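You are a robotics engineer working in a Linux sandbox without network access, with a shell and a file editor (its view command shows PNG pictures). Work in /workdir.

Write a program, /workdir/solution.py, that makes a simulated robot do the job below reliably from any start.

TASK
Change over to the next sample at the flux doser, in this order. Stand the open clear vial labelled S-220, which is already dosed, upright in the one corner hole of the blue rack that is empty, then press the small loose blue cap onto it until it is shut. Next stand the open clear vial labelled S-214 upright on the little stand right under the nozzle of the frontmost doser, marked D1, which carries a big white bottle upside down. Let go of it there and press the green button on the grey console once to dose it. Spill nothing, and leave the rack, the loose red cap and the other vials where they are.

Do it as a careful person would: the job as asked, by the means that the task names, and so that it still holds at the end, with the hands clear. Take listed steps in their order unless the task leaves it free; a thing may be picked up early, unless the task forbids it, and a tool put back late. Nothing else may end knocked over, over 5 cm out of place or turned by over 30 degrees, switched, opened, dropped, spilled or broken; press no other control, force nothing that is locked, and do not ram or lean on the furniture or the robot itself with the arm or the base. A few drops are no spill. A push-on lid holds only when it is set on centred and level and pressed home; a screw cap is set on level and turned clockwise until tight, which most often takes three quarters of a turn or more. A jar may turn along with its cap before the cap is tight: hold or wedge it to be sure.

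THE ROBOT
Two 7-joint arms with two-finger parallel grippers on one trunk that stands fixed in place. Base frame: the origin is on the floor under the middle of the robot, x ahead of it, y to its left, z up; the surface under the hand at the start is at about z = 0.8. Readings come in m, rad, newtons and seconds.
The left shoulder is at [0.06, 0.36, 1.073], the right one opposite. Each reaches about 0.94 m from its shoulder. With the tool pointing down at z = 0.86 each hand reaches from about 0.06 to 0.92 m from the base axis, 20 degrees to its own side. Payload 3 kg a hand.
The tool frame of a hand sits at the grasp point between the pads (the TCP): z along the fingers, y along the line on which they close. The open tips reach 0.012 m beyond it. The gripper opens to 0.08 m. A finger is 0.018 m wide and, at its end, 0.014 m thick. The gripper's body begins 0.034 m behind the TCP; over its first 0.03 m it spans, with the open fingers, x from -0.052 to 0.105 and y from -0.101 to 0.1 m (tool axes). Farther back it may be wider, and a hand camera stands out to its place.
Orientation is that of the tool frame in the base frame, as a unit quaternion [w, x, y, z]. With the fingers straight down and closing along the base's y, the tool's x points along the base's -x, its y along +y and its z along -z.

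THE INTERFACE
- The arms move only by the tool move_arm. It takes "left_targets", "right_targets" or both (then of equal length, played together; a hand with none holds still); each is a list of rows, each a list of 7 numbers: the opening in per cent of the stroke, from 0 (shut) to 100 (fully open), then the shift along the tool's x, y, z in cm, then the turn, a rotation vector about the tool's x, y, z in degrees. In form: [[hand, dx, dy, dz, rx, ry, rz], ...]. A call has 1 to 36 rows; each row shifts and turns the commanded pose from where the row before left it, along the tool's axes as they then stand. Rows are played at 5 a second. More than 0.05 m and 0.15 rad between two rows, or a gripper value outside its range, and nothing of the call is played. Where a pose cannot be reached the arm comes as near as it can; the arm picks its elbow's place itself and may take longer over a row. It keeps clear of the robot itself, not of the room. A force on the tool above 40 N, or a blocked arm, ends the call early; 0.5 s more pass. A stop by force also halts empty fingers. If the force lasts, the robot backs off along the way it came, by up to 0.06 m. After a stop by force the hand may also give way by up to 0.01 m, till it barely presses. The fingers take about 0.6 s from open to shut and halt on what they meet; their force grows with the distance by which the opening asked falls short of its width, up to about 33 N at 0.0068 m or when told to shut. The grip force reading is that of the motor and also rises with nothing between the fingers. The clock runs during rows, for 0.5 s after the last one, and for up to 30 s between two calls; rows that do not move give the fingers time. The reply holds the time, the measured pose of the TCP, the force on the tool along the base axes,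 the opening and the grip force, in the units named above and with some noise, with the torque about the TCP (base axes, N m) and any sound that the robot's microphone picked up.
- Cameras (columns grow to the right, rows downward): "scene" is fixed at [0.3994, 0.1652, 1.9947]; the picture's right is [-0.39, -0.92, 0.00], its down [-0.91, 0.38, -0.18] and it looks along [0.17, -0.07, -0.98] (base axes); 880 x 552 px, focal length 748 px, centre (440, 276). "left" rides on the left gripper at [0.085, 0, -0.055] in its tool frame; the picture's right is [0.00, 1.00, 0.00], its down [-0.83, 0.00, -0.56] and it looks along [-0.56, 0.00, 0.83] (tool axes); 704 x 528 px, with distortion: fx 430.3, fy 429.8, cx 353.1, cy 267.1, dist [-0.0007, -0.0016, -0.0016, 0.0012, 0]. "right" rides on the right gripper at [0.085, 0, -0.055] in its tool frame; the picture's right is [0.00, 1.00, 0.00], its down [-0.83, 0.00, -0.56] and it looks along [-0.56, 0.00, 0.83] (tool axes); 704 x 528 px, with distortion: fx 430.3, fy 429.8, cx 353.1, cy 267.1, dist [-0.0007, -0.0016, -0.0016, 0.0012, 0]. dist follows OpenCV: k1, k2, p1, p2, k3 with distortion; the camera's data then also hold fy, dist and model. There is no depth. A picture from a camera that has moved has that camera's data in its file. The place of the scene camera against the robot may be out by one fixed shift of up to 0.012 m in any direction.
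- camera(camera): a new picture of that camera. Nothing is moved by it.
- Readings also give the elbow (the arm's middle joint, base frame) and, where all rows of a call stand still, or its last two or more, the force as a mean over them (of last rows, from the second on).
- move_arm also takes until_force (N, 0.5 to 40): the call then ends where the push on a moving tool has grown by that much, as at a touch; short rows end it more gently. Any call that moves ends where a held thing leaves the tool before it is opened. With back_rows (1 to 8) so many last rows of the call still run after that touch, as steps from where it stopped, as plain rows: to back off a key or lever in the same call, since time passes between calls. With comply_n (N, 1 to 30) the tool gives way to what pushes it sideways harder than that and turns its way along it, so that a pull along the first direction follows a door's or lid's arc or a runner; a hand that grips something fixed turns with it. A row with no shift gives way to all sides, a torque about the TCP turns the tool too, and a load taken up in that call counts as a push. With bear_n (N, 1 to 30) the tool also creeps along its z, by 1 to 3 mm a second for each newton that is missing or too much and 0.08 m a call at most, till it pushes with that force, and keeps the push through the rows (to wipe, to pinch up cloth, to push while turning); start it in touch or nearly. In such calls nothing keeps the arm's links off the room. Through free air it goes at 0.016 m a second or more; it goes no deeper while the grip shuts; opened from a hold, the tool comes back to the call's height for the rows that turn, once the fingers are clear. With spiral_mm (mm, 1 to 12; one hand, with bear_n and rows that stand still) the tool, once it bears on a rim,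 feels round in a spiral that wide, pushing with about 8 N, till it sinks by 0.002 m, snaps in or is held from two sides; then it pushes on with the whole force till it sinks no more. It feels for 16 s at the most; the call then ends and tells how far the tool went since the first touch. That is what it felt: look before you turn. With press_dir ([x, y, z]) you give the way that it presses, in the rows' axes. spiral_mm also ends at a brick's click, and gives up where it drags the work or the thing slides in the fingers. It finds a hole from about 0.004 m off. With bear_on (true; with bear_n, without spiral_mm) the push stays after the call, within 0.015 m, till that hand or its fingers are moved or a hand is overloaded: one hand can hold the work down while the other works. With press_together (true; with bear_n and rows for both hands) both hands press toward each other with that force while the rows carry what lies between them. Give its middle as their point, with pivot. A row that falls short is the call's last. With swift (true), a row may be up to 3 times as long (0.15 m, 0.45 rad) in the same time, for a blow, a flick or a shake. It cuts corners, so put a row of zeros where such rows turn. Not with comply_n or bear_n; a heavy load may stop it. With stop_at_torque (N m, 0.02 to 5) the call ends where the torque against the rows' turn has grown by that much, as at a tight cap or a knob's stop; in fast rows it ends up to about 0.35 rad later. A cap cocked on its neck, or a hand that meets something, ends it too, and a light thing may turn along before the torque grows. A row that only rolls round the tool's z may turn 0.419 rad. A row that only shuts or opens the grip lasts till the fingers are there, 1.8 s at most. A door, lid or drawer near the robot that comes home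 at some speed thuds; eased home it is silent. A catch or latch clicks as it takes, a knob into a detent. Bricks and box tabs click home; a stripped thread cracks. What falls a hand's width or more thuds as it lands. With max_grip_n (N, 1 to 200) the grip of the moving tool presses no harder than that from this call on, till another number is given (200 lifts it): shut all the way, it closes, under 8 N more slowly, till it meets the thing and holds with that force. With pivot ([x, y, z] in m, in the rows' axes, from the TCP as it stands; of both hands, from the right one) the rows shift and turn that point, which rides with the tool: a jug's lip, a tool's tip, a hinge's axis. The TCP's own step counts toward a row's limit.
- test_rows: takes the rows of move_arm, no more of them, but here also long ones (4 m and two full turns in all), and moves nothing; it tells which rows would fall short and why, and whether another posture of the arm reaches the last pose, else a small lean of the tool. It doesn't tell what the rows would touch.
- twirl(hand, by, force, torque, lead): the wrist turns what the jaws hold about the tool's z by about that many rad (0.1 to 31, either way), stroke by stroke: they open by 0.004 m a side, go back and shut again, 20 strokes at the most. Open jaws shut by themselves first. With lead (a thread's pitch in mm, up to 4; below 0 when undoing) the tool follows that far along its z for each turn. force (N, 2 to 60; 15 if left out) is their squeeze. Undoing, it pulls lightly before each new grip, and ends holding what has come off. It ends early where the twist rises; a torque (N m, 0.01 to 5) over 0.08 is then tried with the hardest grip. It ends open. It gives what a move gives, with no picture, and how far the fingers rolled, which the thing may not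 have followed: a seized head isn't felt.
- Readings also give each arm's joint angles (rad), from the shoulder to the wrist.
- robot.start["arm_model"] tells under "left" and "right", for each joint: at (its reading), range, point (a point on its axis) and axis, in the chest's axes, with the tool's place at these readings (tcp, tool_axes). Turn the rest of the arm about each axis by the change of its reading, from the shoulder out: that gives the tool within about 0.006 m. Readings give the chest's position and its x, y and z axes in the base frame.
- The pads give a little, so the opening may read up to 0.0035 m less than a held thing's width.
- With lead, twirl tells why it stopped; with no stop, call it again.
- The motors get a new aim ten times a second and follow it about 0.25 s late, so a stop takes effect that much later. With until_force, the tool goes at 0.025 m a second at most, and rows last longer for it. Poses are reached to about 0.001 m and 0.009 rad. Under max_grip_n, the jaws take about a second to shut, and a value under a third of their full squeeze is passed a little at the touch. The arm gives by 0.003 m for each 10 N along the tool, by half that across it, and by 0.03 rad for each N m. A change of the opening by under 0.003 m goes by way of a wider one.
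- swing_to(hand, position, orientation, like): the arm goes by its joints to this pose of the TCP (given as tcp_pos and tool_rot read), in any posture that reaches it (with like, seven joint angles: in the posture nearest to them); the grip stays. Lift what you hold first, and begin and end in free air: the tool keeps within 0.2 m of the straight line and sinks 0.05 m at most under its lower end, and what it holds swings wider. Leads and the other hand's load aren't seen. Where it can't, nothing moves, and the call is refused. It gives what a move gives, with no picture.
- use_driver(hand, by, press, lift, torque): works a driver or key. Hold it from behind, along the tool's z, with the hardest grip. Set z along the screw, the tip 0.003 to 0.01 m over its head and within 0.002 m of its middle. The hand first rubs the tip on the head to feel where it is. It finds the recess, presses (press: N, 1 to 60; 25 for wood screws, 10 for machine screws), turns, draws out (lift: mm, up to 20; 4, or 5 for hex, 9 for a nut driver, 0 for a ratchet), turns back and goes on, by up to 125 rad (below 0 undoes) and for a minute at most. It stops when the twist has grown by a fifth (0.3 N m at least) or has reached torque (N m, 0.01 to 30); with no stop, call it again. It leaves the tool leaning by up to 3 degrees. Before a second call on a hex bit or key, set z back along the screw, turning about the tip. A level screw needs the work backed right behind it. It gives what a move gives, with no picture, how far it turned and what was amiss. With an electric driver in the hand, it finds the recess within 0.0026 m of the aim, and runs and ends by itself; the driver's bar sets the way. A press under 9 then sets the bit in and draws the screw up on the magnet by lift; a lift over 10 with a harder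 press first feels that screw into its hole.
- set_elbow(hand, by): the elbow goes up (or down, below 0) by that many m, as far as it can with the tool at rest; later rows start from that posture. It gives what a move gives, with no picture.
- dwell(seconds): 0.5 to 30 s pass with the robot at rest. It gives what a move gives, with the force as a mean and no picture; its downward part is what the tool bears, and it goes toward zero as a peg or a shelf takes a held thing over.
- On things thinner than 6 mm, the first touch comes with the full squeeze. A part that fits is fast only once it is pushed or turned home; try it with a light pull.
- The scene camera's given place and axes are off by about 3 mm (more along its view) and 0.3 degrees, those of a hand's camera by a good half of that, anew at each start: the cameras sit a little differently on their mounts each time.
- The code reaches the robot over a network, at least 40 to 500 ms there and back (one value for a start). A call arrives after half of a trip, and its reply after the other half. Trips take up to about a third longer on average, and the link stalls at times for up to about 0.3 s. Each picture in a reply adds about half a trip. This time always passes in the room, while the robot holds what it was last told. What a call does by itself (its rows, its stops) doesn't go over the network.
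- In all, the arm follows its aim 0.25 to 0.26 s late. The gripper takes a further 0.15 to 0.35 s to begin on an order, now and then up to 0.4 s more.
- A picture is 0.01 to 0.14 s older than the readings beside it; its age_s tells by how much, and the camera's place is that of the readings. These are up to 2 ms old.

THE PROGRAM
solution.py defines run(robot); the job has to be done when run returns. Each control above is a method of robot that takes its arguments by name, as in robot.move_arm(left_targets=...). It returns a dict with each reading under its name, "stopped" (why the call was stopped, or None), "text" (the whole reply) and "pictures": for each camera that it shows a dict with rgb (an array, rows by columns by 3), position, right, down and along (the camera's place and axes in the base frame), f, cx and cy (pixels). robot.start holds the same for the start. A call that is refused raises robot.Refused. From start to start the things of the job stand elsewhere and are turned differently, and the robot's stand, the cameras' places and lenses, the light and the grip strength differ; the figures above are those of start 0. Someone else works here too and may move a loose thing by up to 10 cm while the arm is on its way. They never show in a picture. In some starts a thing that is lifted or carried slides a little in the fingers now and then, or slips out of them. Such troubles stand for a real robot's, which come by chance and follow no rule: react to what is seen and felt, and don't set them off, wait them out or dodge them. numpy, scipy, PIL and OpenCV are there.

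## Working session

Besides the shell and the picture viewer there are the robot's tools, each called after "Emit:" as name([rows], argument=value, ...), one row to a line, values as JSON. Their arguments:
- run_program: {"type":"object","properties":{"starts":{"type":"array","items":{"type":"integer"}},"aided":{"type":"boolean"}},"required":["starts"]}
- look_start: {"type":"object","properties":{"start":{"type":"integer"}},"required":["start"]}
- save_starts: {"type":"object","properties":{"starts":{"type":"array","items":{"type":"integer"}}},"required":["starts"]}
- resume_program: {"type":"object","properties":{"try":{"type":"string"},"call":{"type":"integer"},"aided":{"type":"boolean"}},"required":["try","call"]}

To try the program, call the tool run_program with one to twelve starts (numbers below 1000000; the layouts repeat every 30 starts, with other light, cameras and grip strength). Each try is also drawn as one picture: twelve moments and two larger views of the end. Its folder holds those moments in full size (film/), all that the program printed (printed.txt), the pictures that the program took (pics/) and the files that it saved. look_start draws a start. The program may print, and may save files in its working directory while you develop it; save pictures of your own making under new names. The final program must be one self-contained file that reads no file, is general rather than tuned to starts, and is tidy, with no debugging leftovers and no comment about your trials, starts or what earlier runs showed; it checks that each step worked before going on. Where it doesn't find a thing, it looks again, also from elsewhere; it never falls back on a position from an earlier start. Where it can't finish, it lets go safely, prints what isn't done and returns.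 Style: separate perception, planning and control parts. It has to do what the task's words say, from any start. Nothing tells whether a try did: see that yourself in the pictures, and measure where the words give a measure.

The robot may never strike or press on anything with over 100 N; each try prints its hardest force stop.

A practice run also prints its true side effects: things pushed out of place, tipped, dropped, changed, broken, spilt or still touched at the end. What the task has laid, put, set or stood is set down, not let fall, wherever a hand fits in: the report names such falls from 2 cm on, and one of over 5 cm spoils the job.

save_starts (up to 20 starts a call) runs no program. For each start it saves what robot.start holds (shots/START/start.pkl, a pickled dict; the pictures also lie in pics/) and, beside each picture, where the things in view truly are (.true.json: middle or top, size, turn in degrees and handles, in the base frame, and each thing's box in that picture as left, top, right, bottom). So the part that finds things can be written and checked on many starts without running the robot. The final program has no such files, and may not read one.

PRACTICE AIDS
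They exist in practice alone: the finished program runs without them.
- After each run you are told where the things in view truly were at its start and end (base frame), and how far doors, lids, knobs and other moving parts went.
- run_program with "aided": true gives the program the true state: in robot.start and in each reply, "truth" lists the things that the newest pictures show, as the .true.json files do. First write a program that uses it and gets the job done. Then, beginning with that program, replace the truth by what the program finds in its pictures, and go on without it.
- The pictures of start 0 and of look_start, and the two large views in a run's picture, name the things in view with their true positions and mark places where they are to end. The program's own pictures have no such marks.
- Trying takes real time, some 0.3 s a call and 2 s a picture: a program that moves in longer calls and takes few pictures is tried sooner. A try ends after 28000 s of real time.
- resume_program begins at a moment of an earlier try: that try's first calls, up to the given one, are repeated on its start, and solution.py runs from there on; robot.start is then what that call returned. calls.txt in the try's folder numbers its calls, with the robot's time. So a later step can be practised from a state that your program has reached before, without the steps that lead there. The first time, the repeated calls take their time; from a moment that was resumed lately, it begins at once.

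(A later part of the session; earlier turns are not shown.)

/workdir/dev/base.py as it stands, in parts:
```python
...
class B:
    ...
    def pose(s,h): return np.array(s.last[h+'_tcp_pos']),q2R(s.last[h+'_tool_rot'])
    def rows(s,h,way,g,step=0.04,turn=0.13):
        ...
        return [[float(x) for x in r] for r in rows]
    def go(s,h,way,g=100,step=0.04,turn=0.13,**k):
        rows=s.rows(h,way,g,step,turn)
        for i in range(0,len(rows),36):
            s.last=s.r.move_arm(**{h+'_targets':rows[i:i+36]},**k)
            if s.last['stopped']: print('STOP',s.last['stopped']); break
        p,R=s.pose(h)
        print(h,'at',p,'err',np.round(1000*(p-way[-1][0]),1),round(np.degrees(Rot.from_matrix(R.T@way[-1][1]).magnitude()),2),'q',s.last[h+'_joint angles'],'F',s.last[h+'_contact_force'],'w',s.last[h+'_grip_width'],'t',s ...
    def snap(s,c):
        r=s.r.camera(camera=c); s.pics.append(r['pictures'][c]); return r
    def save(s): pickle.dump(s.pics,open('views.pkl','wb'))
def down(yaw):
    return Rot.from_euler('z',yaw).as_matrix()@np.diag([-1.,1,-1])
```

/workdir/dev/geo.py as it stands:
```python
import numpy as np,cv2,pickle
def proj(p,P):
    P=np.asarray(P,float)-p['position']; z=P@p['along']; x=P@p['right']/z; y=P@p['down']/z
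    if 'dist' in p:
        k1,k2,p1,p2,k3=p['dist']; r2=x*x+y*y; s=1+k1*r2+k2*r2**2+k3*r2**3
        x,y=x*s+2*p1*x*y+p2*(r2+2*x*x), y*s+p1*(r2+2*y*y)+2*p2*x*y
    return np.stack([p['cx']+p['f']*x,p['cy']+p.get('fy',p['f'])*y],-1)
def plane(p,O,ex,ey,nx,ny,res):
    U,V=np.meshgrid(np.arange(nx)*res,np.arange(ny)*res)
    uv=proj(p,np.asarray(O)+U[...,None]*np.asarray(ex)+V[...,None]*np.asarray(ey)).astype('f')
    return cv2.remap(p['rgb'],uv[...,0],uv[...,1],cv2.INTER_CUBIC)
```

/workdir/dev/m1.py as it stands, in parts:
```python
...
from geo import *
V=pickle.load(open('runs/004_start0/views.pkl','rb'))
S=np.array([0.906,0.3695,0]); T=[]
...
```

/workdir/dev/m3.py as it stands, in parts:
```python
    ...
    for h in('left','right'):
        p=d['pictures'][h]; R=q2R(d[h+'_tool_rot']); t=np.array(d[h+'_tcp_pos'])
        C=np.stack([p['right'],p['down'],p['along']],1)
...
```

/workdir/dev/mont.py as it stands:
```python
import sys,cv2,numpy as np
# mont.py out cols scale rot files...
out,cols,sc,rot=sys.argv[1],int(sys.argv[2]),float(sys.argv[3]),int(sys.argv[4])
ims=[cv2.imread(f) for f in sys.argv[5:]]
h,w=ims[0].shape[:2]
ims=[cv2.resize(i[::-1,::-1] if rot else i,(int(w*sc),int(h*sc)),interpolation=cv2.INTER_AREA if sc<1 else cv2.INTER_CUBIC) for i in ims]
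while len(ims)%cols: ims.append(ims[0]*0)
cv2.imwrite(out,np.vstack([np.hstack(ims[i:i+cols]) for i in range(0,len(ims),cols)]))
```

View /workdir/pics/a.png

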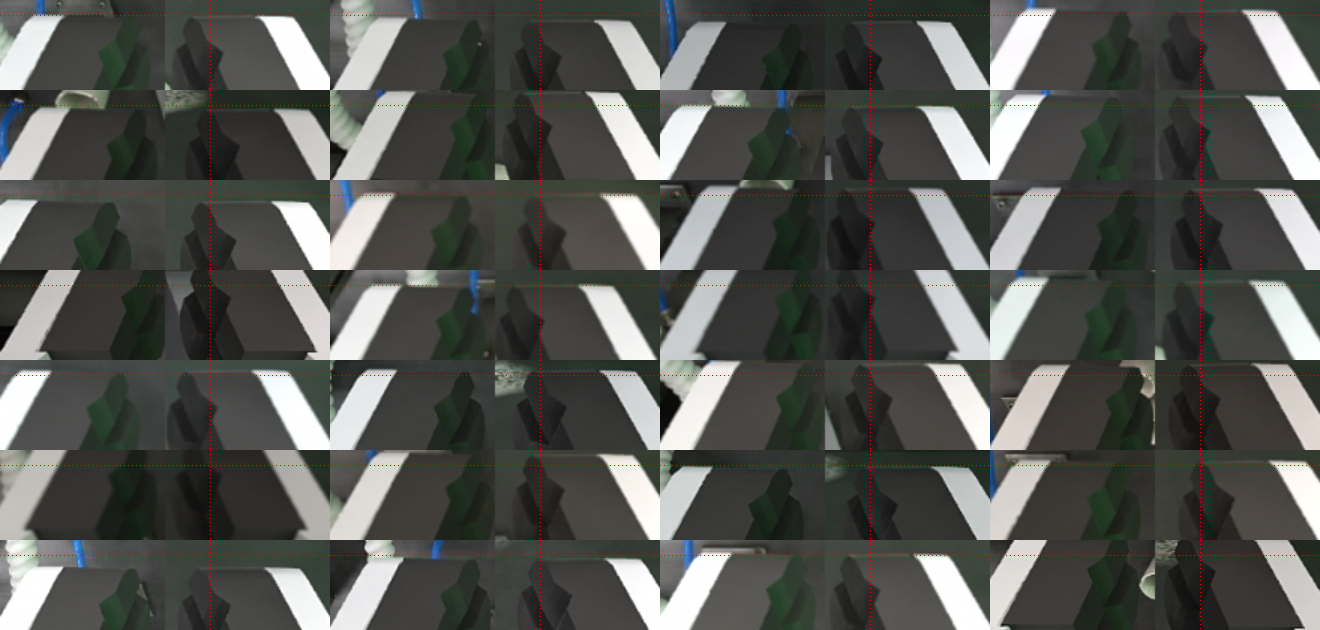

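```bash
cd /workdir; cat > dev/kin.py <<'E'
import numpy as np,pickle
from scipy.spatial.transform import Rotation as Rot
D=pickle.load(open('/workdir/shots/0/start.pkl','rb'))
CH=np.array([0,0,1.073])
def rod(a,t):
    K=np.array([[0,-a[2],a[1]],[a[2],0,-a[0]],[-a[1],a[0],0]]); return np.eye(3)+np.sin(t)*K+(1-np.cos(t))*K@K
class K:
    def __init__(s,h):
        m=D['arm_model'][h]; s.at=np.array(m['at']); s.rg=np.array(m['range']); s.pt=np.array(m['point'])+CH; s.ax=np.array(m['axis']); s.ax/=np.linalg.norm(s.ax,axis=1)[:,None]
        s.tcp=np.array(m['tcp'])+CH; s.R=Rot.from_matrix(np.array(m['tool_axes']).T).as_matrix()
    def fk(s,q):
        R=np.eye(3); t=np.zeros(3); P=[];A=[]
        for i in range(7):
            P.append(R@s.pt[i]+t); A.append(R@s.ax[i]); r=rod(s.ax[i],q[i]-s.at[i]); t=t+R@(s.pt[i]-r@s.pt[i]); R=R@r
        return R@s.tcp+t,R@s.R,np.array(P),np.array(A)
    def ik(s,p,R,q,it=60):
        q=np.array(q,float)
        for _ in range(it):
            t,Q,P,A=s.fk(q); e=np.r_[p-t,0.3*Rot.from_matrix(R@Q.T).as_rotvec()]
            if np.linalg.norm(e)<1e-4: return q
            J=np.vstack([np.cross(A,t-P).T,0.3*A.T]); d=J.T@np.linalg.solve(J@J.T+1e-4*np.eye(6),e)
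            d*=min(1,0.4/np.abs(d).max()); q=np.clip(q+d,s.rg[:,0],s.rg[:,1])
        return None
def side(a,up=False,th=0):
    z=np.array([np.cos(a)*np.cos(th),np.sin(a)*np.cos(th),-np.sin(th)]); y=np.array([-np.sin(a),np.cos(a),0])*(-1 if up else 1)
    return np.stack([np.cross(y,z),y,z],1)
E
cat > dev/m4.py <<'E'
import sys; sys.path.insert(0,'dev')
from kin import *
k=K('left'); rng=np.random.default_rng(0)
np.set_printoptions(precision=2,suppress=True,linewidth=200)
print(k.fk([-0.106, 0.463, 0.401, 1.648, -1.414, 0.922, 1.796])[0])
def segd(a,b,c):
    t=np.linspace(0,1,20)[:,None]; P=a+(b-a)*t
    lo=c+[-0.29,0.05,-0.3]; hi=c+[-0.18,0.25,0.35]
    return np.linalg.norm(np.maximum(0,np.maximum(lo-P,P-hi)),axis=1).min()
for S in [(0.706,0.32),(0.756,0.37),(0.856,0.32),(0.956,0.37)]:
  for a in (15,30,45):
    p=np.array([*S,1.03]); R=side(np.radians(a)); sol=[]
    for i in range(150):
        q=k.ik(p,R,rng.uniform(k.rg[:,0],k.rg[:,1])*0.7+0.3*k.rg.mean(1))
        if q is not None:
            t,Q,P,A=k.fk(q); m=np.minimum(q-k.rg[:,0],k.rg[:,1]-q).min()
            c=min(segd(P[3],P[4],p),segd(P[4],P[6],p))
            if P[3][2]>1.0 and abs(q[0])<1.8: sol.append((min(m,0.4)+min(c,0.14)*3,m,c,q,P[3],P[4]))
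    sol.sort(key=lambda s:-s[0])
    for br in (lambda q:q[6]>0.8,lambda q:-0.8<q[6]<0.8,lambda q:q[6]<-0.8):
        for s in [s for s in sol if br(s[3])][:1]: print(S,a,'m%.2f c%.2f'%s[1:3],*s[3:])
E
python3 dev/m4.py
cat > dev/m5.py <<'E'
import sys; sys.path.insert(0,'dev')
from geo import *
V=pickle.load(open('runs/004_start0/views.pkl','rb'))
d=pickle.load(open('shots/0/start.pkl','rb'))['pictures']
T=[]
for p,z in((d['left'],0.806),(V[0],0.806),(V[0],0.987),(d['left'],0.987)):
    im=plane(p,[1.05,0.6,z],[0,-1,0],[-1,0,0],350,450,0.001)
    for x in range(0,350,50):
        for y in range(0,450,50):
            cv2.circle(im,(x,y),1,(255,0,0),-1)
            if x==0: cv2.putText(im,'%.2f'%(1.05-y/1000),(2,y+4),0,0.35,(255,255,0),1)
            if y==50: cv2.putText(im,'%.2f'%(0.6-x/1000),(x-10,14),0,0.35,(255,255,0),1)
    T.append(im)
cv2.imwrite('pics/a.png',np.hstack(T)[...,::-1])
E
python3 dev/m5.py
```

```text
[0.81 0.28 1.08]
(0.706, 0.32) 15 m0.29 c0.11 [ 1.4   0.72 -1.31  2.2  -2.57  0.64 -2.88] [0.18 0.15 1.3 ] [0.51 0.24 1.11]
(0.706, 0.32) 30 m0.20 c0.09 [-1.7  -1.51  1.81  2.27  0.71 -0.38  0.94] [0.18 0.06 1.07] [0.49 0.28 0.98]
(0.706, 0.32) 30 m0.14 c0.10 [-1.74 -1.43  1.88  2.22  0.92 -0.43  0.68] [0.19 0.06 1.09] [0.5  0.26 0.96]
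(0.706, 0.32) 30 m0.51 c0.14 [ 1.48  1.22 -1.51  2.08 -2.02  0.22 -2.99] [0.17 0.07 1.18] [0.53 0.2  1.12]
(0.706, 0.32) 45 m0.15 c0.13 [-1.61 -1.56  1.6   2.23 -0.34  0.09  1.93] [0.15 0.05 1.07] [0.5  0.23 1.06]
(0.706, 0.32) 45 m0.04 c0.16 [ 1.26  1.48 -1.31  1.59  2.58 -0.54 -1.03] [0.23 0.08 1.08] [0.61 0.12 0.98]
(0.756, 0.37) 15 m0.16 c0.11 [ 1.2   0.88 -1.27  2.02 -2.7   0.58 -2.66] [0.23 0.15 1.26] [0.57 0.28 1.11]
(0.756, 0.37) 30 m0.16 c0.08 [ 1.24  1.55 -1.39  2.15  0.46 -0.42  1.17] [0.24 0.09 1.06] [0.54 0.34 1.  ]
(0.756, 0.37) 30 m0.06 c0.11 [ 1.16  1.36 -1.21  2.06  0.84 -0.52  0.63] [0.26 0.1  1.11] [0.55 0.31 0.96]
(0.756, 0.37) 30 m0.48 c0.14 [ 1.26  1.25 -1.47  1.9  -2.18  0.2  -2.82] [0.23 0.1  1.16] [0.59 0.24 1.11]
(0.756, 0.37) 45 m0.10 c0.13 [ 1.32  1.63 -1.53  2.1  -0.09  0.01  1.73] [0.22 0.07 1.05] [0.55 0.29 1.04]
(0.756, 0.37) 45 m0.06 c0.16 [ 1.06  1.48 -1.27  1.44  2.46 -0.52 -0.96] [0.28 0.12 1.08] [0.66 0.17 0.98]
(0.856, 0.32) 15 m0.06 c0.02 [ 0.99  1.66 -1.54  1.76  0.12 -0.51  1.54] [0.3  0.14 1.04] [0.63 0.35 1.03]
(0.856, 0.32) 15 m0.39 c0.11 [ 0.96  1.05 -1.16  1.56 -2.47  0.37 -2.83] [0.29 0.17 1.2 ] [0.66 0.24 1.11]
(0.856, 0.32) 30 m0.05 c0.09 [ 1.08  1.65 -1.62  1.73 -0.38 -0.13  2.03] [0.28 0.12 1.05] [0.64 0.28 1.07]
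(0.856, 0.32) 30 m0.09 c0.14 [ 0.83  1.45 -1.09  1.11  2.01 -0.49 -0.72] [0.33 0.17 1.07] [0.71 0.17 0.96]
(0.856, 0.32) 30 m0.13 c0.14 [ 0.85  1.52 -1.23  1.05  2.3  -0.44 -0.9 ] [0.33 0.17 1.06] [0.71 0.16 0.98]
(0.856, 0.32) 45 m0.20 c0.13 [ 1.1   1.52 -1.49  1.62 -0.32  0.28  1.86] [0.28 0.12 1.08] [0.65 0.23 1.06]
(0.956, 0.37) 15 m0.13 c0.04 [ 0.55  1.6  -1.36  1.09  0.55 -0.34  0.91] [0.37 0.26 1.05] [0.74 0.38 0.98]
(0.956, 0.37) 15 m0.20 c0.10 [ 0.4   1.53 -0.94  0.7   1.23 -0.36 -0.19] [0.38 0.3  1.04] [0.76 0.3  0.94]
(0.956, 0.37) 15 m0.40 c0.10 [ 0.54  1.33 -1.22  0.88 -2.17  0.1  -2.95] [0.37 0.27 1.12] [0.76 0.3  1.12]
(0.956, 0.37) 30 m0.13 c0.08 [ 0.67  1.59 -1.57  1.17 -0.36  0.03  1.94] [0.36 0.23 1.07] [0.74 0.34 1.06]
(0.956, 0.37) 45 m0.22 c0.13 [ 0.65  1.51 -1.41  1.01 -0.36  0.46  1.81] [0.36 0.23 1.08] [0.75 0.28 1.05]
```

View /workdir/pics/a.png

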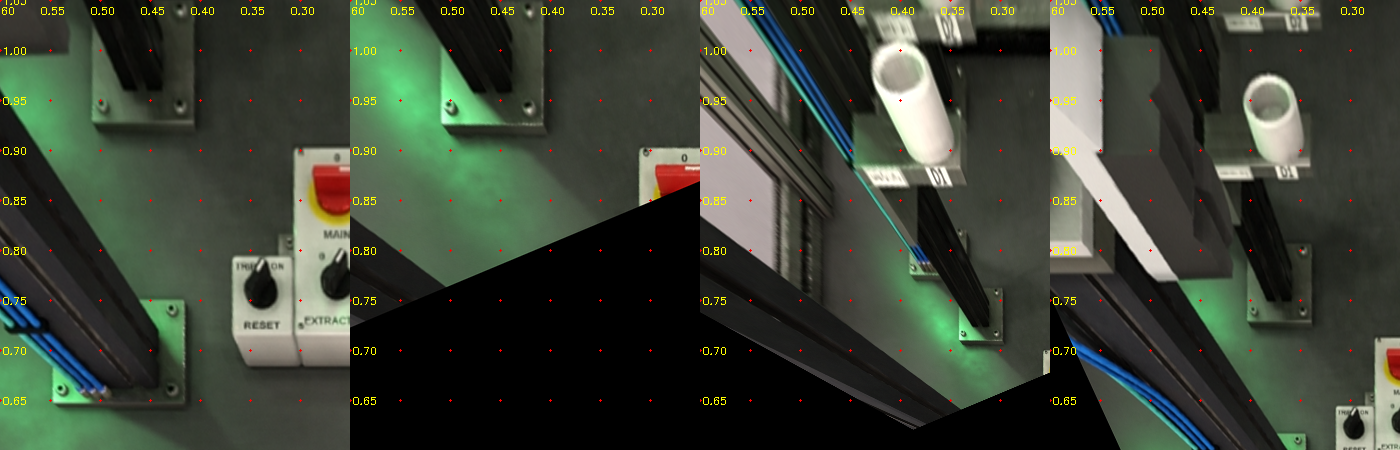

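```bash
cd /workdir; python3 - <<'E'
s=open('dev/base.py').read()
s=s.replace("def go(s,h,way,g=100,step=0.04,turn=0.13,**k):\n        rows=s.rows(h,way,g,step,turn)","def go(s,h,way,g=100,step=0.04,turn=0.13,rest=2,**k):\n        rows=s.rows(h,way,g,step,turn)+[[g,0,0,0,0,0,0]]*rest")
s=s.replace("'t',s.last['time_s'])","'gf',s.last[h+'_grasp_force'],'t',s.last['time_s'],[l for l in s.last['text'].split('\\n') if not l.startswith(('left','right','chest','time'))])")
s=s.replace("s.pics.append(r['pictures'][c]); return r","s.pics.append(dict(r['pictures'][c],cam=c,tool=s.pose(c))); return r")
s+='''
def side(a,up=True,th=0):
    z=np.array([np.cos(a)*np.cos(th),np.sin(a)*np.cos(th),-np.sin(th)]); y=np.array([-np.sin(a),np.cos(a),0])*(-1 if up else 1)
    return np.stack([np.cross(y,z),y,z],1)
A=np.array
'''
open('dev/base.py','w').write(s)
E
cat dev/base.py > solution.py; cat >> solution.py <<'E'
def run(robot):
    b=B(robot); h='right'
    b.go('left',[(np.array([0.40,0.30,1.2]),down(0))])
    R=down(0)
    b.go(h,[(A([0.442,-0.095,0.92]),R)],60)
    b.go(h,[(A([0.442,-0.095,0.90]),R)],60); b.snap(h)
    b.go(h,[(A([0.442,-0.095,0.856]),R)],60,until_force=6); b.snap(h)
    b.go(h,[b.pose(h)],0,rest=6,max_grip_n=20); b.snap(h)
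    b.go(h,[(A([0.442,-0.095,0.95]),R)],0,step=0.02); b.snap(h)
    b.go(h,[(A([0.702,-0.248,0.95]),R)],0,step=0.025); b.snap(h)
    b.go(h,[(A([0.702,-0.248,0.91]),R)],0,step=0.02); b.snap(h)
    b.go(h,[(A([0.702,-0.248,0.855]),R)],0,step=0.005,until_force=4); b.snap(h)
    b.go(h,[b.pose(h)],58,rest=3); b.snap(h)
    b.go(h,[(A([0.702,-0.248,0.91]),R)],58); b.snap(h)
    # cap
    b.go(h,[(A([0.702,-0.248,0.93]),R),(A([0.57,0,0.93]),R),(A([0.57,0,0.85]),R)],65); b.snap(h)
    b.go(h,[(A([0.57,0,0.805]),R)],65,step=0.004,until_force=3); b.snap(h)
    p,_=b.pose(h); b.go(h,[(p+[0,0,0.001],R)],65)
    b.go(h,[b.pose(h)],0,rest=6,max_grip_n=20); b.snap(h)
    b.go(h,[(A([0.57,0,0.91]),R),(A([0.702,-0.248,0.91]),R)],0,step=0.025); b.snap(h)
    b.go(h,[(A([0.702,-0.248,0.885]),R)],0); b.snap(h)
    b.go(h,[(A([0.702,-0.248,0.865]),R)],0,step=0.001,until_force=3); b.snap(h)
    for i in range(6):
        b.go(h,[(b.pose(h)[0]-[0,0,0.002],R)],0,step=0.001)
    b.snap(h)
    b.go(h,[b.pose(h)],65,rest=3); b.snap(h)
    b.go(h,[(A([0.702,-0.248,0.91]),R)],65); b.snap(h)
    b.save()
E
```

```text
(no output)
```

Emit:
run_program(starts=[0])

```text
start 0: the program ran to its end; ended at 72 s after 44 calls; force stops 0; side effects: none; picture: runs/006_start0/film.png
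truly, at the start (base frame, m): dosed sample vial middle [0.442, -0.095, 0.831], turned -150.0 degrees; corner blue rack well top [0.702, -0.248, 0.804], turned -90.0 degrees; sample vial middle [0.66, -0.122, 0.835], turned -90.0 degrees; first doser stand top [0.906, 0.369, 0.995], turned -90.0 degrees; dose button middle [0.729, 0.072, 0.856], slid to -0.0 (shut 0.0, open 0.004); front mixer clamp middle [0.671, 0.484, 1.268], turned to 0.0 degrees (shut 0.0, open 155.0); front mixer cup middle [0.682, 0.483, 1.206], turned to 0.0 degrees (shut 0.0, open 360.0); vial cap middle [0.66, -0.248, 0.865], turned -90.0 degrees; vial cap middle [0.66, -0.164, 0.865], turned -90.0 degrees; jar lid middle [0.674, -0.34, 0.859], turned -90.0 degrees; rejected sample vial middle [0.66, -0.248, 0.835], turned -90.0 degrees; sample vial middle [0.66, -0.164, 0.835], turned -90.0 degrees
truly, at the end (base frame, m): dosed sample vial middle [0.702, -0.248, 0.835], turned -140.0 degrees; corner blue rack well top [0.702, -0.248, 0.804], turned -90.0 degrees; sample vial middle [0.66, -0.122, 0.835], turned -90.0 degrees; first doser stand top [0.906, 0.369, 0.995], turned -90.0 degrees; dose button middle [0.729, 0.072, 0.856], slid to -0.0 (shut 0.0, open 0.004); vial cap middle [0.704, -0.249, 0.868], turned -91.0 degrees; vial cap middle [0.66, -0.248, 0.865], turned -90.0 degrees; rejected sample vial middle [0.66, -0.248, 0.835], turned -90.0 degrees; vial cap middle [0.66, -0.164, 0.865], turned -90.0 degrees; small vial rack middle [0.681, -0.185, 0.821], turned -90.0 degrees; jar lid middle [0.674, -0.34, 0.859], turned -90.0 degrees; blank vial middle [0.702, -0.164, 0.835], turned -90.0 degrees; sample vial middle [0.66, -0.164, 0.835], turned -90.0 degrees; iron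 ore jar middle [0.674, -0.34, 0.831], turned -90.0 degrees; blank vial middle [0.702, -0.122, 0.835], turned -90.0 degrees; bench scale tare button middle [0.778, -0.355, 0.819], slid to -0.0 (shut 0.0, open 0.002)
truly, parts that move: dose button slides from 0 (shut) to 4 (open) mm: -0 at the start, -0 to -0 on the way, -0 at the end; front mixer clamp turns from 0 (shut) to 155 (open) degrees: 0 at the start, 0 to 0 on the way, 0 at the end; front mixer cup turns from 0 (shut) to 360 (open) degrees: 0 at the start, 0 to 0 on the way, 0 at the end; rear mixer button slides from 0 (shut) to 4 (open) mm: -0 at the start, -0 to -0 on the way, -0 at the end; front mixer button slides from 0 (shut) to 4 (open) mm: -0 at the start, -0 to -0 on the way, -0 at the end; vial drawer slides from 0 (shut) to 400 (open) mm: 0 at the start, 0 to 0 on the way, 0 at the end; bench scale tare button slides from 0 (shut) to 2 (open) mm: -0 at the start, -0 to -0 on the way, -0 at the end; grams dial turns from 0 (shut) to 100 (open) degrees: 0 at the start, 0 to 0 on the way, 0 at the end
l changed by as much as was asked; the commanded pose now lies on the row's line, as far along as the tool got"]
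right at [5.695e-01 1.000e-04 8.137e-01] err [0.2 0.  0.5] 0.0 q [0.461, 0.609, 0.157, 1.923, -0.155, 0.621, 0.717] F [1.1, 0.4, 0.2] w 0.0526 gf 0.1 t 41.6 []
right at [5.696e-01 1.000e-04 8.137e-01] err [0.1 0.  0. ] 0.0 q [0.461, 0.609, 0.157, 1.923, -0.155, 0.621, 0.717] F [0.1, -0.4, 0.1] w 0.0364 gf 19.1 t 44.9 []
right at [ 0.7003 -0.2485  0.9123] err [-1.7 -0.5  2.3] 0.0 q [0.101, 0.487, 0.079, 1.815, -0.049, 0.841, 0.204] F [-0.8, 0.0, 0.1] w 0.0364 gf 18.3 t 49.8 []
right at [ 0.7024 -0.2462  0.885 ] err [0.4 1.8 0. ] 0.0 q [0.106, 0.538, 0.075, 1.81, -0.054, 0.794, 0.209] F [0.5, 1.0, 0.3] w 0.0364 gf 19.0 t 51.8 []
STOP stopped in row 8 (right hand): the force on the tool changed by as much as was asked; the commanded pose now lies on the row's line, as far along as the tool got
right at [ 0.7037 -0.2478  0.8793] err [ 1.7  0.2 14.3] 0.0 q [0.105, 0.55, 0.075, 1.806, -0.054, 0.785, 0.208] F [0.5, 0.1, 1.1] w 0.0364 gf 18.4 t 54.7 ["stopped in row 8 (right hand): the force on the tool changed by as much as was asked; the commanded pose now lies on the row's line, as far along as the tool got"]
right at [ 0.7035 -0.2481  0.879 ] err [-0.2 -0.3  1.7] 0.11 q [0.103, 0.552, 0.075, 1.808, -0.052, 0.784, 0.204] F [-0.4, 0.6, 3.6] w 0.0364 gf 19.0 t 57.1 []
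right at [ 0.7041 -0.2484  0.8784] err [ 0.6 -0.3  1.4] 0.26 q [0.101, 0.553, 0.075, 1.806, -0.052, 0.782, 0.204] F [-0.5, 0.5, 6.1] w 0.0364 gf 18.2 t 58.9 []
right at [ 0.7047 -0.2476  0.8773] err [0.6 0.8 0.9] 0.16 q [0.106, 0.557, 0.073, 1.801, -0.056, 0.782, 0.208] F [0.3, -0.2, 7.7] w 0.0364 gf 19.1 t 60.8 []
right at [ 0.7047 -0.2476  0.8762] err [0.  0.  0.9] 0.23 q [0.106, 0.559, 0.073, 1.805, -0.056, 0.778, 0.208] F [0.4, 0.2, 10.0] w 0.0364 gf 19.0 t 62.6 []
right at [ 0.7053 -0.2475  0.8761] err [0.6 0.1 1.9] 0.0 q [0.105, 0.562, 0.073, 1.796, -0.056, 0.785, 0.208] F [0.3, 0.7, 12.6] w 0.0364 gf 18.5 t 64.5 []
right at [ 0.7053 -0.2477  0.8757] err [ 0.  -0.2  1.6] 0.11 q [0.105, 0.562, 0.073, 1.799, -0.056, 0.78, 0.208] F [0.2, 0.4, 15.7] w 0.0364 gf 18.8 t 66.3 []
right at [ 0.7055 -0.2479  0.8767] err [ 0.2 -0.2  1. ] 0.0 q [0.105, 0.559, 0.073, 1.799, -0.056, 0.782, 0.208] F [-0.5, 0.9, -0.2] w 0.0521 gf 0.1 t 69.8 []
right at [ 0.6995 -0.2466  0.9002] err [-2.5  1.4 -9.8] 0.67 q [0.108, 0.51, 0.075, 1.81, -0.054, 0.833, 0.211] F [0.4, 0.3, -0.5] w 0.0521 gf 0.0 t 71.8 []
```

```bash
cd /workdir; cut -c1-210 runs/006_start0/printed.txt | head -18;  F=$(ls runs/006_start0/pics/*right.png | tail -n +2); python3 dev/mont.py pics/a.png 4 0.6 1 $F
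```

```text
left at [0.3996 0.2994 1.1993] err [-0.4 -0.6 -0.7] 0.0 q [0.127, -0.679, 0.037, 2.37, 0.023, 1.45, 0.152] F [0.5, 0.9, 0.4] w 0.08 gf 0.0 t 1.8 []
right at [ 0.443  -0.0951  0.9202] err [ 1.  -0.1  0.2] 0.0 q [0.326, 0.007, 0.279, 2.505, -0.003, 0.632, 0.609] F [-0.4, -0.3, -0.6] w 0.048 gf 0.0 t 5.0 []
right at [ 0.4411 -0.0948  0.9   ] err [-0.9  0.2  0. ] 0.0 q [0.326, 0.052, 0.278, 2.515, -0.026, 0.576, 0.628] F [0.7, -0.1, 0.0] w 0.048 gf 0.0 t 6.5 []
right at [ 0.4419 -0.0949  0.8579] err [-0.1  0.1  1.9] 0.0 q [0.335, 0.166, 0.258, 2.519, -0.094, 0.464, 0.675] F [0.2, -0.1, -0.8] w 0.048 gf 0.1 t 10.0 []
right at [ 0.4419 -0.0949  0.8579] err [0. 0. 0.] 0.0 q [0.335, 0.166, 0.258, 2.519, -0.094, 0.464, 0.675] F [0.7, 0.9, 0.4] w 0.0311 gf 19.2 t 13.8 []
right at [ 0.4417 -0.0967  0.9469] err [-0.3 -1.7 -3.1] 0.0 q [0.325, -0.059, 0.281, 2.494, 0.026, 0.703, 0.586] F [0.1, 0.5, 0.5] w 0.0311 gf 18.8 t 16.6 []
right at [ 0.7008 -0.2453  0.9509] err [-1.2  2.7  0.9] 0.0 q [0.098, 0.435, 0.089, 1.789, -0.047, 0.92, 0.206] F [0.0, 0.7, -1.1] w 0.0304 gf 17.1 t 20.9 []
right at [ 0.703  -0.2492  0.9089] err [ 1.  -1.2 -1.1] 0.0 q [0.096, 0.501, 0.082, 1.803, -0.052, 0.84, 0.204] F [0.0, 0.0, -0.5] w 0.0304 gf 17.0 t 23.3 []
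STOP stopped in row 12 (right hand): the force on the tool changed by as much as was asked; the commanded pose now lies on the row's line, as far along as the tool got
right at [ 0.7022 -0.2473  0.8617] err [0.2 0.7 6.7] 0.0 q [0.103, 0.578, 0.077, 1.813, -0.061, 0.752, 0.213] F [0.0, -0.1, 0.0] w 0.0304 gf 16.8 t 27.0 ["stopped in row 12 (right hand): the force on the tool c
right at [ 0.7022 -0.2472  0.8617] err [0.  0.1 0. ] 0.0 q [0.103, 0.578, 0.077, 1.812, -0.061, 0.752, 0.213] F [0.1, 0.1, 0.5] w 0.0464 gf 0.1 t 29.6 []
right at [ 0.7017 -0.2469  0.9098] err [-0.3  1.1 -0.2] 0.0 q [0.101, 0.496, 0.082, 1.806, -0.052, 0.84, 0.208] F [0.1, -0.1, 0.0] w 0.0464 gf 0.0 t 31.7 []
right at [ 5.711e-01 -7.000e-04  8.511e-01] err [ 1.1 -0.7  1.1] 0.0 q [0.447, 0.536, 0.173, 1.93, -0.138, 0.686, 0.703] F [-0.3, 0.4, 0.0] w 0.0526 gf 0.2 t 35.9 []
STOP stopped in row 12 (right hand): the force on the tool changed by as much as was asked; the commanded pose now lies on the row's line, as far along as the tool got
right at [5.693e-01 1.000e-04 8.122e-01] err [-0.7  0.1  7.2] 0.0 q [0.461, 0.613, 0.157, 1.922, -0.155, 0.62, 0.717] F [-0.4, -0.8, -0.5] w 0.0526 gf 0.1 t 39.6 ["stopped in row 12 (right hand): the force on t
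right at [5.695e-01 1.000e-04 8.137e-01] err [0.2 0.  0.5] 0.0 q [0.461, 0.609, 0.157, 1.923, -0.155, 0.621, 0.717] F [1.1, 0.4, 0.2] w 0.0526 gf 0.1 t 41.6 []
right at [5.696e-01 1.000e-04 8.137e-01] err [0.1 0.  0. ] 0.0 q [0.461, 0.609, 0.157, 1.923, -0.155, 0.621, 0.717] F [0.1, -0.4, 0.1] w 0.0364 gf 19.1 t 44.9 []
right at [ 0.7003 -0.2485  0.9123] err [-1.7 -0.5  2.3] 0.0 q [0.101, 0.487, 0.079, 1.815, -0.049, 0.841, 0.204] F [-0.8, 0.0, 0.1] w 0.0364 gf 18.3 t 49.8 []
```

View /workdir/pics/a.png

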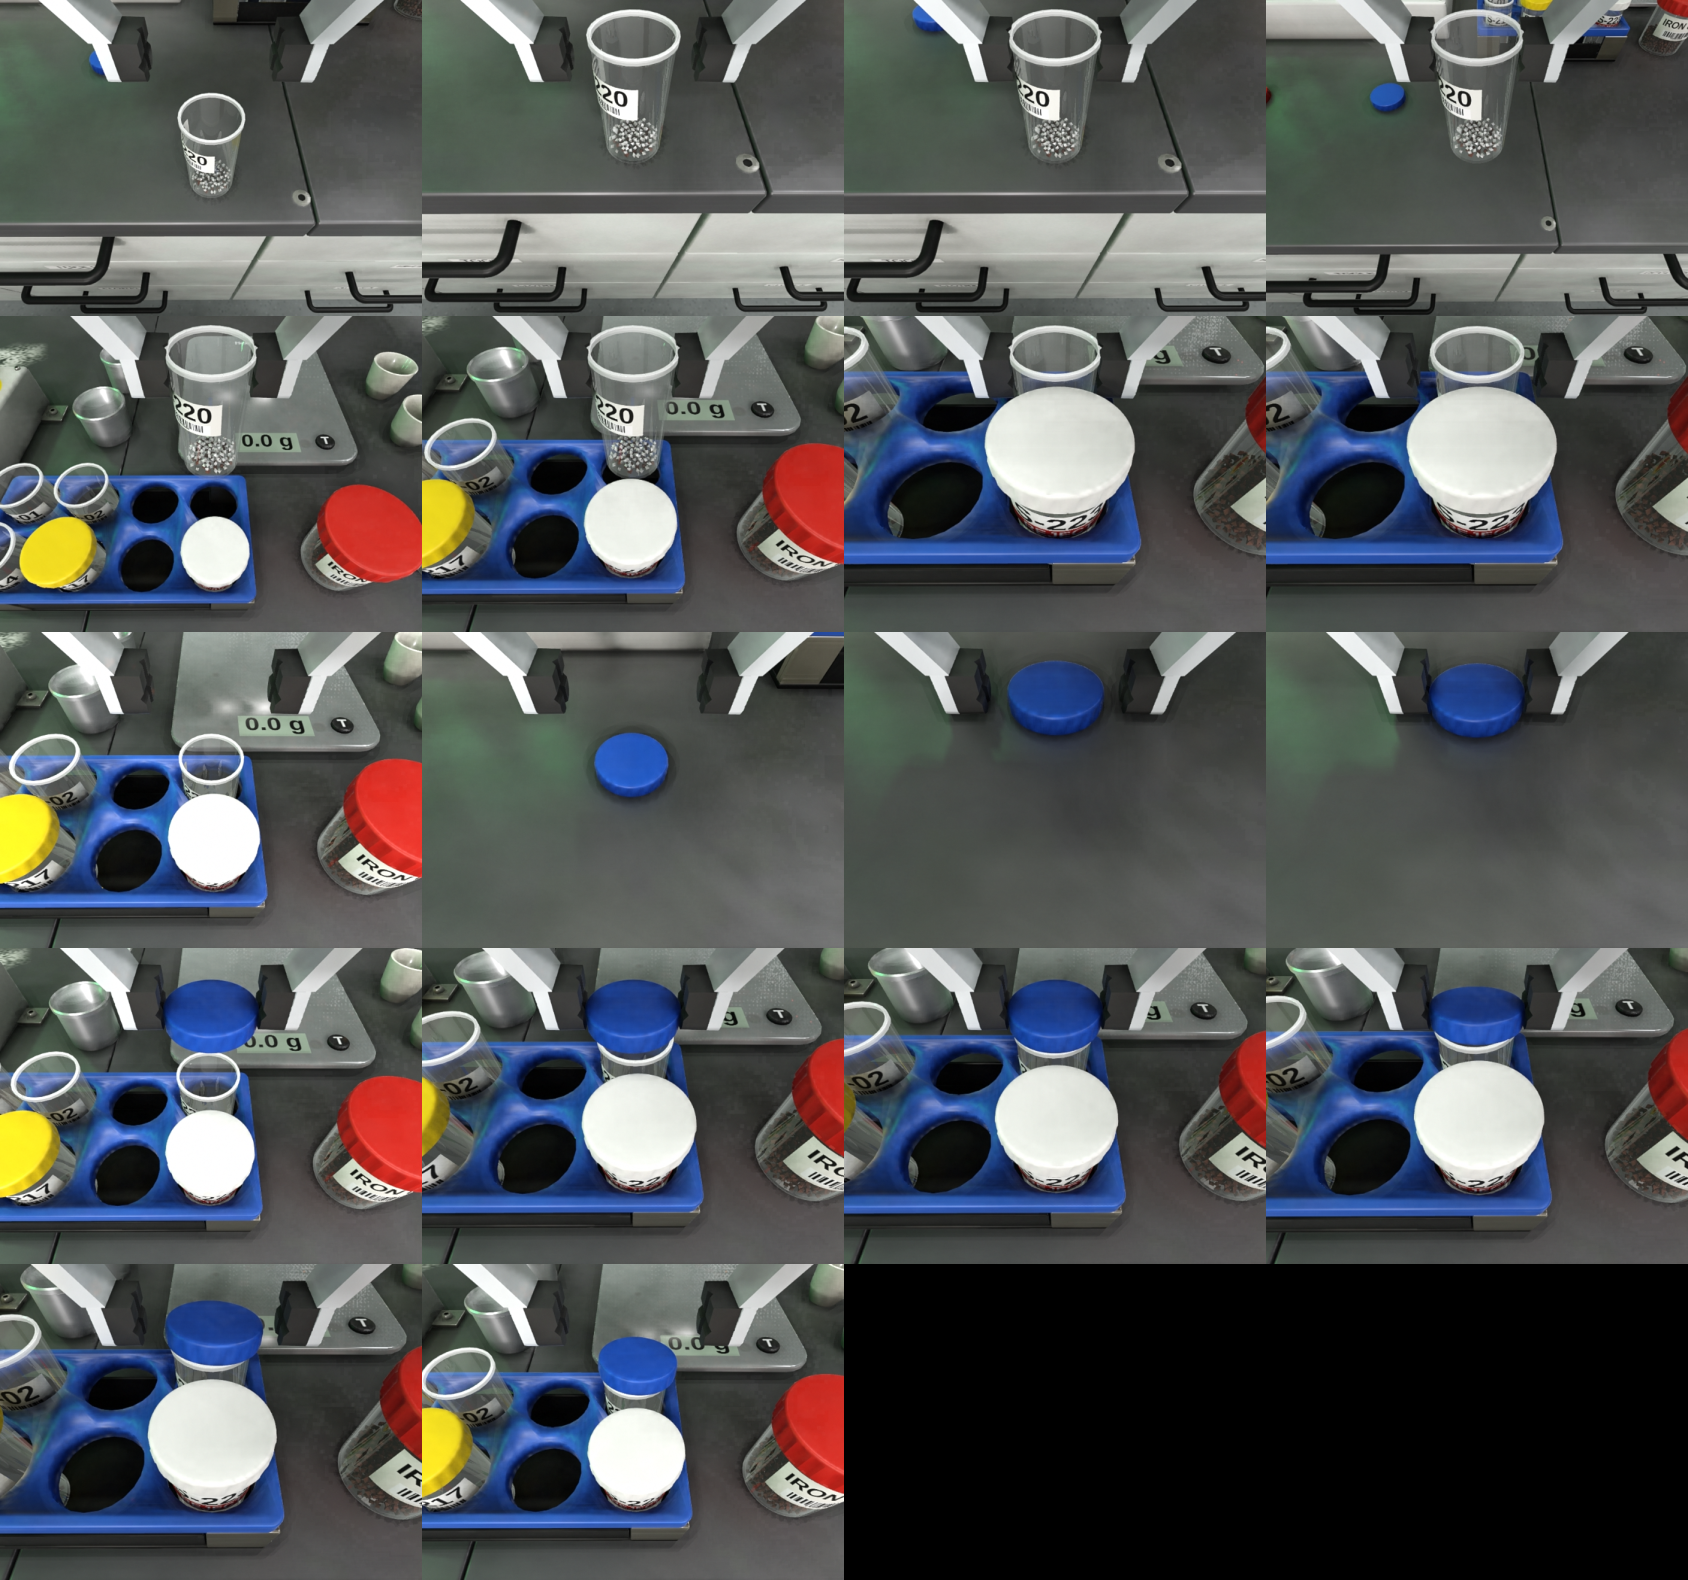

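```bash
cd /workdir; cat dev/base.py > solution.py; cat >> solution.py <<'E'
def run(robot):
    b=B(robot); h='right'
    cmd=list(b.pose(h))
    def err(tag):
        p,R=b.pose(h); print(tag,np.round(1000*(p-cmd[0]),1),np.round(np.degrees(Rot.from_matrix(R@cmd[1].T).as_rotvec()),2),b.last['time_s'])
    def mv(p,R,step=0.04,rest=0,**k):
        real=b.pose; b.pose=lambda h:tuple(cmd); rows=b.rows(h,[(A(p),R)],100,step); b.pose=real
        b.last=robot.move_arm(right_targets=rows+[[100,0,0,0,0,0,0]]*rest,**k); cmd[:]=A(p),R; err('move %s'%(p,))
        for i in range(2): b.last=robot.dwell(seconds=0.5); err('   dwell')
    R=down(0)
    mv([0.6,-0.25,0.95],R)
    mv([0.7,-0.25,0.95],R,rest=2)
    mv([0.7,-0.25,0.92],R,rest=2)
    mv([0.7,-0.25,0.95],R,rest=2)
    mv([0.702,-0.25,0.95],R,rest=2)
    mv([0.702,-0.251,0.95],R,rest=2)
    mv([0.7015,-0.2505,0.95],R,rest=2)
    mv([0.7015,-0.2505,0.93],R,step=0.002,rest=2)
    mv([0.7015,-0.2505,0.91],R,step=0.002,rest=0,until_force=5)
    mv([0.5,-0.1,0.95],down(1),rest=4)
    mv([0.5,-0.1,0.92],down(1),step=0.005,rest=4)
    mv([0.7,-0.3,0.95],down(-0.5),rest=4)
E
```

```text
(no output)
```

Emit:
run_program(starts=[0])

```text
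start 0: the program ran to its end; ended at 60 s after 36 calls; force stops 0; side effects: none; picture: runs/007_start0/film.png
truly, at the start (base frame, m): dosed sample vial middle [0.442, -0.095, 0.831], turned -150.0 degrees; corner blue rack well top [0.702, -0.248, 0.804], turned -90.0 degrees; sample vial middle [0.66, -0.122, 0.835], turned -90.0 degrees; first doser stand top [0.906, 0.369, 0.995], turned -90.0 degrees; dose button middle [0.729, 0.072, 0.856], slid to -0.0 (shut 0.0, open 0.004); front mixer clamp middle [0.671, 0.484, 1.268], turned to 0.0 degrees (shut 0.0, open 155.0); front mixer cup middle [0.682, 0.483, 1.206], turned to 0.0 degrees (shut 0.0, open 360.0); vial cap middle [0.66, -0.248, 0.865], turned -90.0 degrees; vial cap middle [0.66, -0.164, 0.865], turned -90.0 degrees; jar lid middle [0.674, -0.34, 0.859], turned -90.0 degrees; rejected sample vial middle [0.66, -0.248, 0.835], turned -90.0 degrees; sample vial middle [0.66, -0.164, 0.835], turned -90.0 degrees
truly, at the end (base frame, m): dosed sample vial middle [0.442, -0.095, 0.831], turned -150.0 degrees; corner blue rack well top [0.702, -0.248, 0.804], turned -90.0 degrees; sample vial middle [0.66, -0.122, 0.835], turned -90.0 degrees; first doser stand top [0.906, 0.369, 0.995], turned -90.0 degrees; dose button middle [0.729, 0.072, 0.856], slid to -0.0 (shut 0.0, open 0.004); jar lid middle [0.674, -0.34, 0.859], turned -90.0 degrees; vial cap middle [0.66, -0.248, 0.865], turned -90.0 degrees; iron ore jar middle [0.674, -0.34, 0.831], turned -90.0 degrees; rejected sample vial middle [0.66, -0.248, 0.835], turned -90.0 degrees; jar lid middle [0.674, -0.425, 0.859], turned -90.0 degrees; bench scale tare button middle [0.778, -0.355, 0.819], slid to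 -0.0 (shut 0.0, open 0.002); vial cap middle [0.66, -0.164, 0.865], turned -90.0 degrees; small vial rack middle [0.681, -0.185, 0.821], turned -90.0 degrees; limestone jar middle [0.674, -0.425, 0.831], turned -90.0 degrees; blank vial middle [0.702, -0.164, 0.835], turned -90.0 degrees; sample vial middle [0.66, -0.164, 0.835], turned -90.0 degrees
truly, parts that move: dose button slides from 0 (shut) to 4 (open) mm: -0 at the start, -0 to -0 on the way, -0 at the end; front mixer clamp turns from 0 (shut) to 155 (open) degrees: 0 at the start, 0 to 0 on the way, 0 at the end; front mixer cup turns from 0 (shut) to 360 (open) degrees: 0 at the start, 0 to 0 on the way, 0 at the end; bench scale tare button slides from 0 (shut) to 2 (open) mm: -0 at the start, -0 to -0 on the way, -0 at the end; rear mixer button slides from 0 (shut) to 4 (open) mm: -0 at the start, -0 to -0 on the way, -0 at the end; front mixer button slides from 0 (shut) to 4 (open) mm: -0 at the start, -0 to -0 on the way, -0 at the end
move [0.6, -0.25, 0.95] [-0.2 -0.1  0.2] [0. 0. 0.] 2.5
   dwell [-0.1 -0.4  0.1] [0. 0. 0.] 3.9
   dwell [-0.1 -0.4  0.1] [0. 0. 0.] 5.2
move [0.7, -0.25, 0.95] [0.3 0.2 1.1] [0. 0. 0.] 7.0
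   dwell [0.2 0.2 1.3] [0. 0. 0.] 8.4
   dwell [0.2 0.2 1.3] [0. 0. 0.] 9.7
move [0.7, -0.25, 0.92] [-0.7 -0.2  1.2] [0. 0. 0.] 11.2
   dwell [-0.7 -0.2  1.4] [0. 0. 0.] 12.5
   dwell [-0.7 -0.1  1.4] [0. 0. 0.] 13.8
move [0.7, -0.25, 0.95] [-0.1 -0.5  0.9] [0. 0. 0.] 15.3
   dwell [-0.2 -0.5  0.6] [0. 0. 0.] 16.6
   dwell [-0.2 -0.5  0.6] [0. 0. 0.] 17.9
move [0.702, -0.25, 0.95] [-0.2 -0.3  0.4] [0. 0. 0.] 19.4
   dwell [-0.2 -0.3  0.5] [0. 0. 0.] 20.7
   dwell [-0.2 -0.3  0.5] [0. 0. 0.] 22.1
move [0.702, -0.251, 0.95] [-0.4 -0.3  0.6] [0. 0. 0.] 23.5
   dwell [-0.4 -0.3  0.5] [0. 0. 0.] 24.9
   dwell [-0.4 -0.3  0.5] [0. 0. 0.] 26.2
move [0.7015, -0.2505, 0.95] [ 0.1 -0.7  0.5] [0. 0. 0.] 27.6
   dwell [ 0.1 -0.8  0.5] [0. 0. 0.] 29.0
   dwell [ 0.1 -0.8  0.5] [0. 0. 0.] 30.3
move [0.7015, -0.2505, 0.93] [-0.7 -0.6 -0.5] [0. 0. 0.] 33.5
   dwell [-0.7 -0.5 -0.5] [0. 0. 0.] 34.9
   dwell [-0.7 -0.6 -0.5] [0. 0. 0.] 36.2
move [0.7015, -0.2505, 0.91] [-0.3 -0.3 -0.4] [0. 0. 0.] 39.3
   dwell [-0.3 -0.2 -0.2] [0. 0. 0.] 40.6
   dwell [-0.3 -0.2 -0.2] [0. 0. 0.] 42.0
move [0.5, -0.1, 0.95] [-2.2 -0.1 -1. ] [ 0.2   0.11 -0.17] 45.2
   dwell [-2.2 -0.1 -1. ] [ 0.2   0.11 -0.17] 46.5
   dwell [-2.2 -0.1 -1. ] [ 0.2   0.11 -0.17] 47.9
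move [0.5, -0.1, 0.92] [-0.3  0.2 -0.5] [ 0.2   0.11 -0.17] 50.7
   dwell [-0.3  0.2 -0.5] [ 0.2   0.11 -0.17] 52.1
   dwell [-0.3  0.2 -0.5] [ 0.2   0.11 -0.17] 53.4
move [0.7, -0.3, 0.95] [0.  0.4 0.9] [-0.11  0.03  0.05] 57.5
   dwell [-0.1  0.4  0.9] [-0.11  0.03  0.05] 58.8
   dwell [-0.1  0.4  0.9] [-0.11  0.03  0.05] 60.1
```

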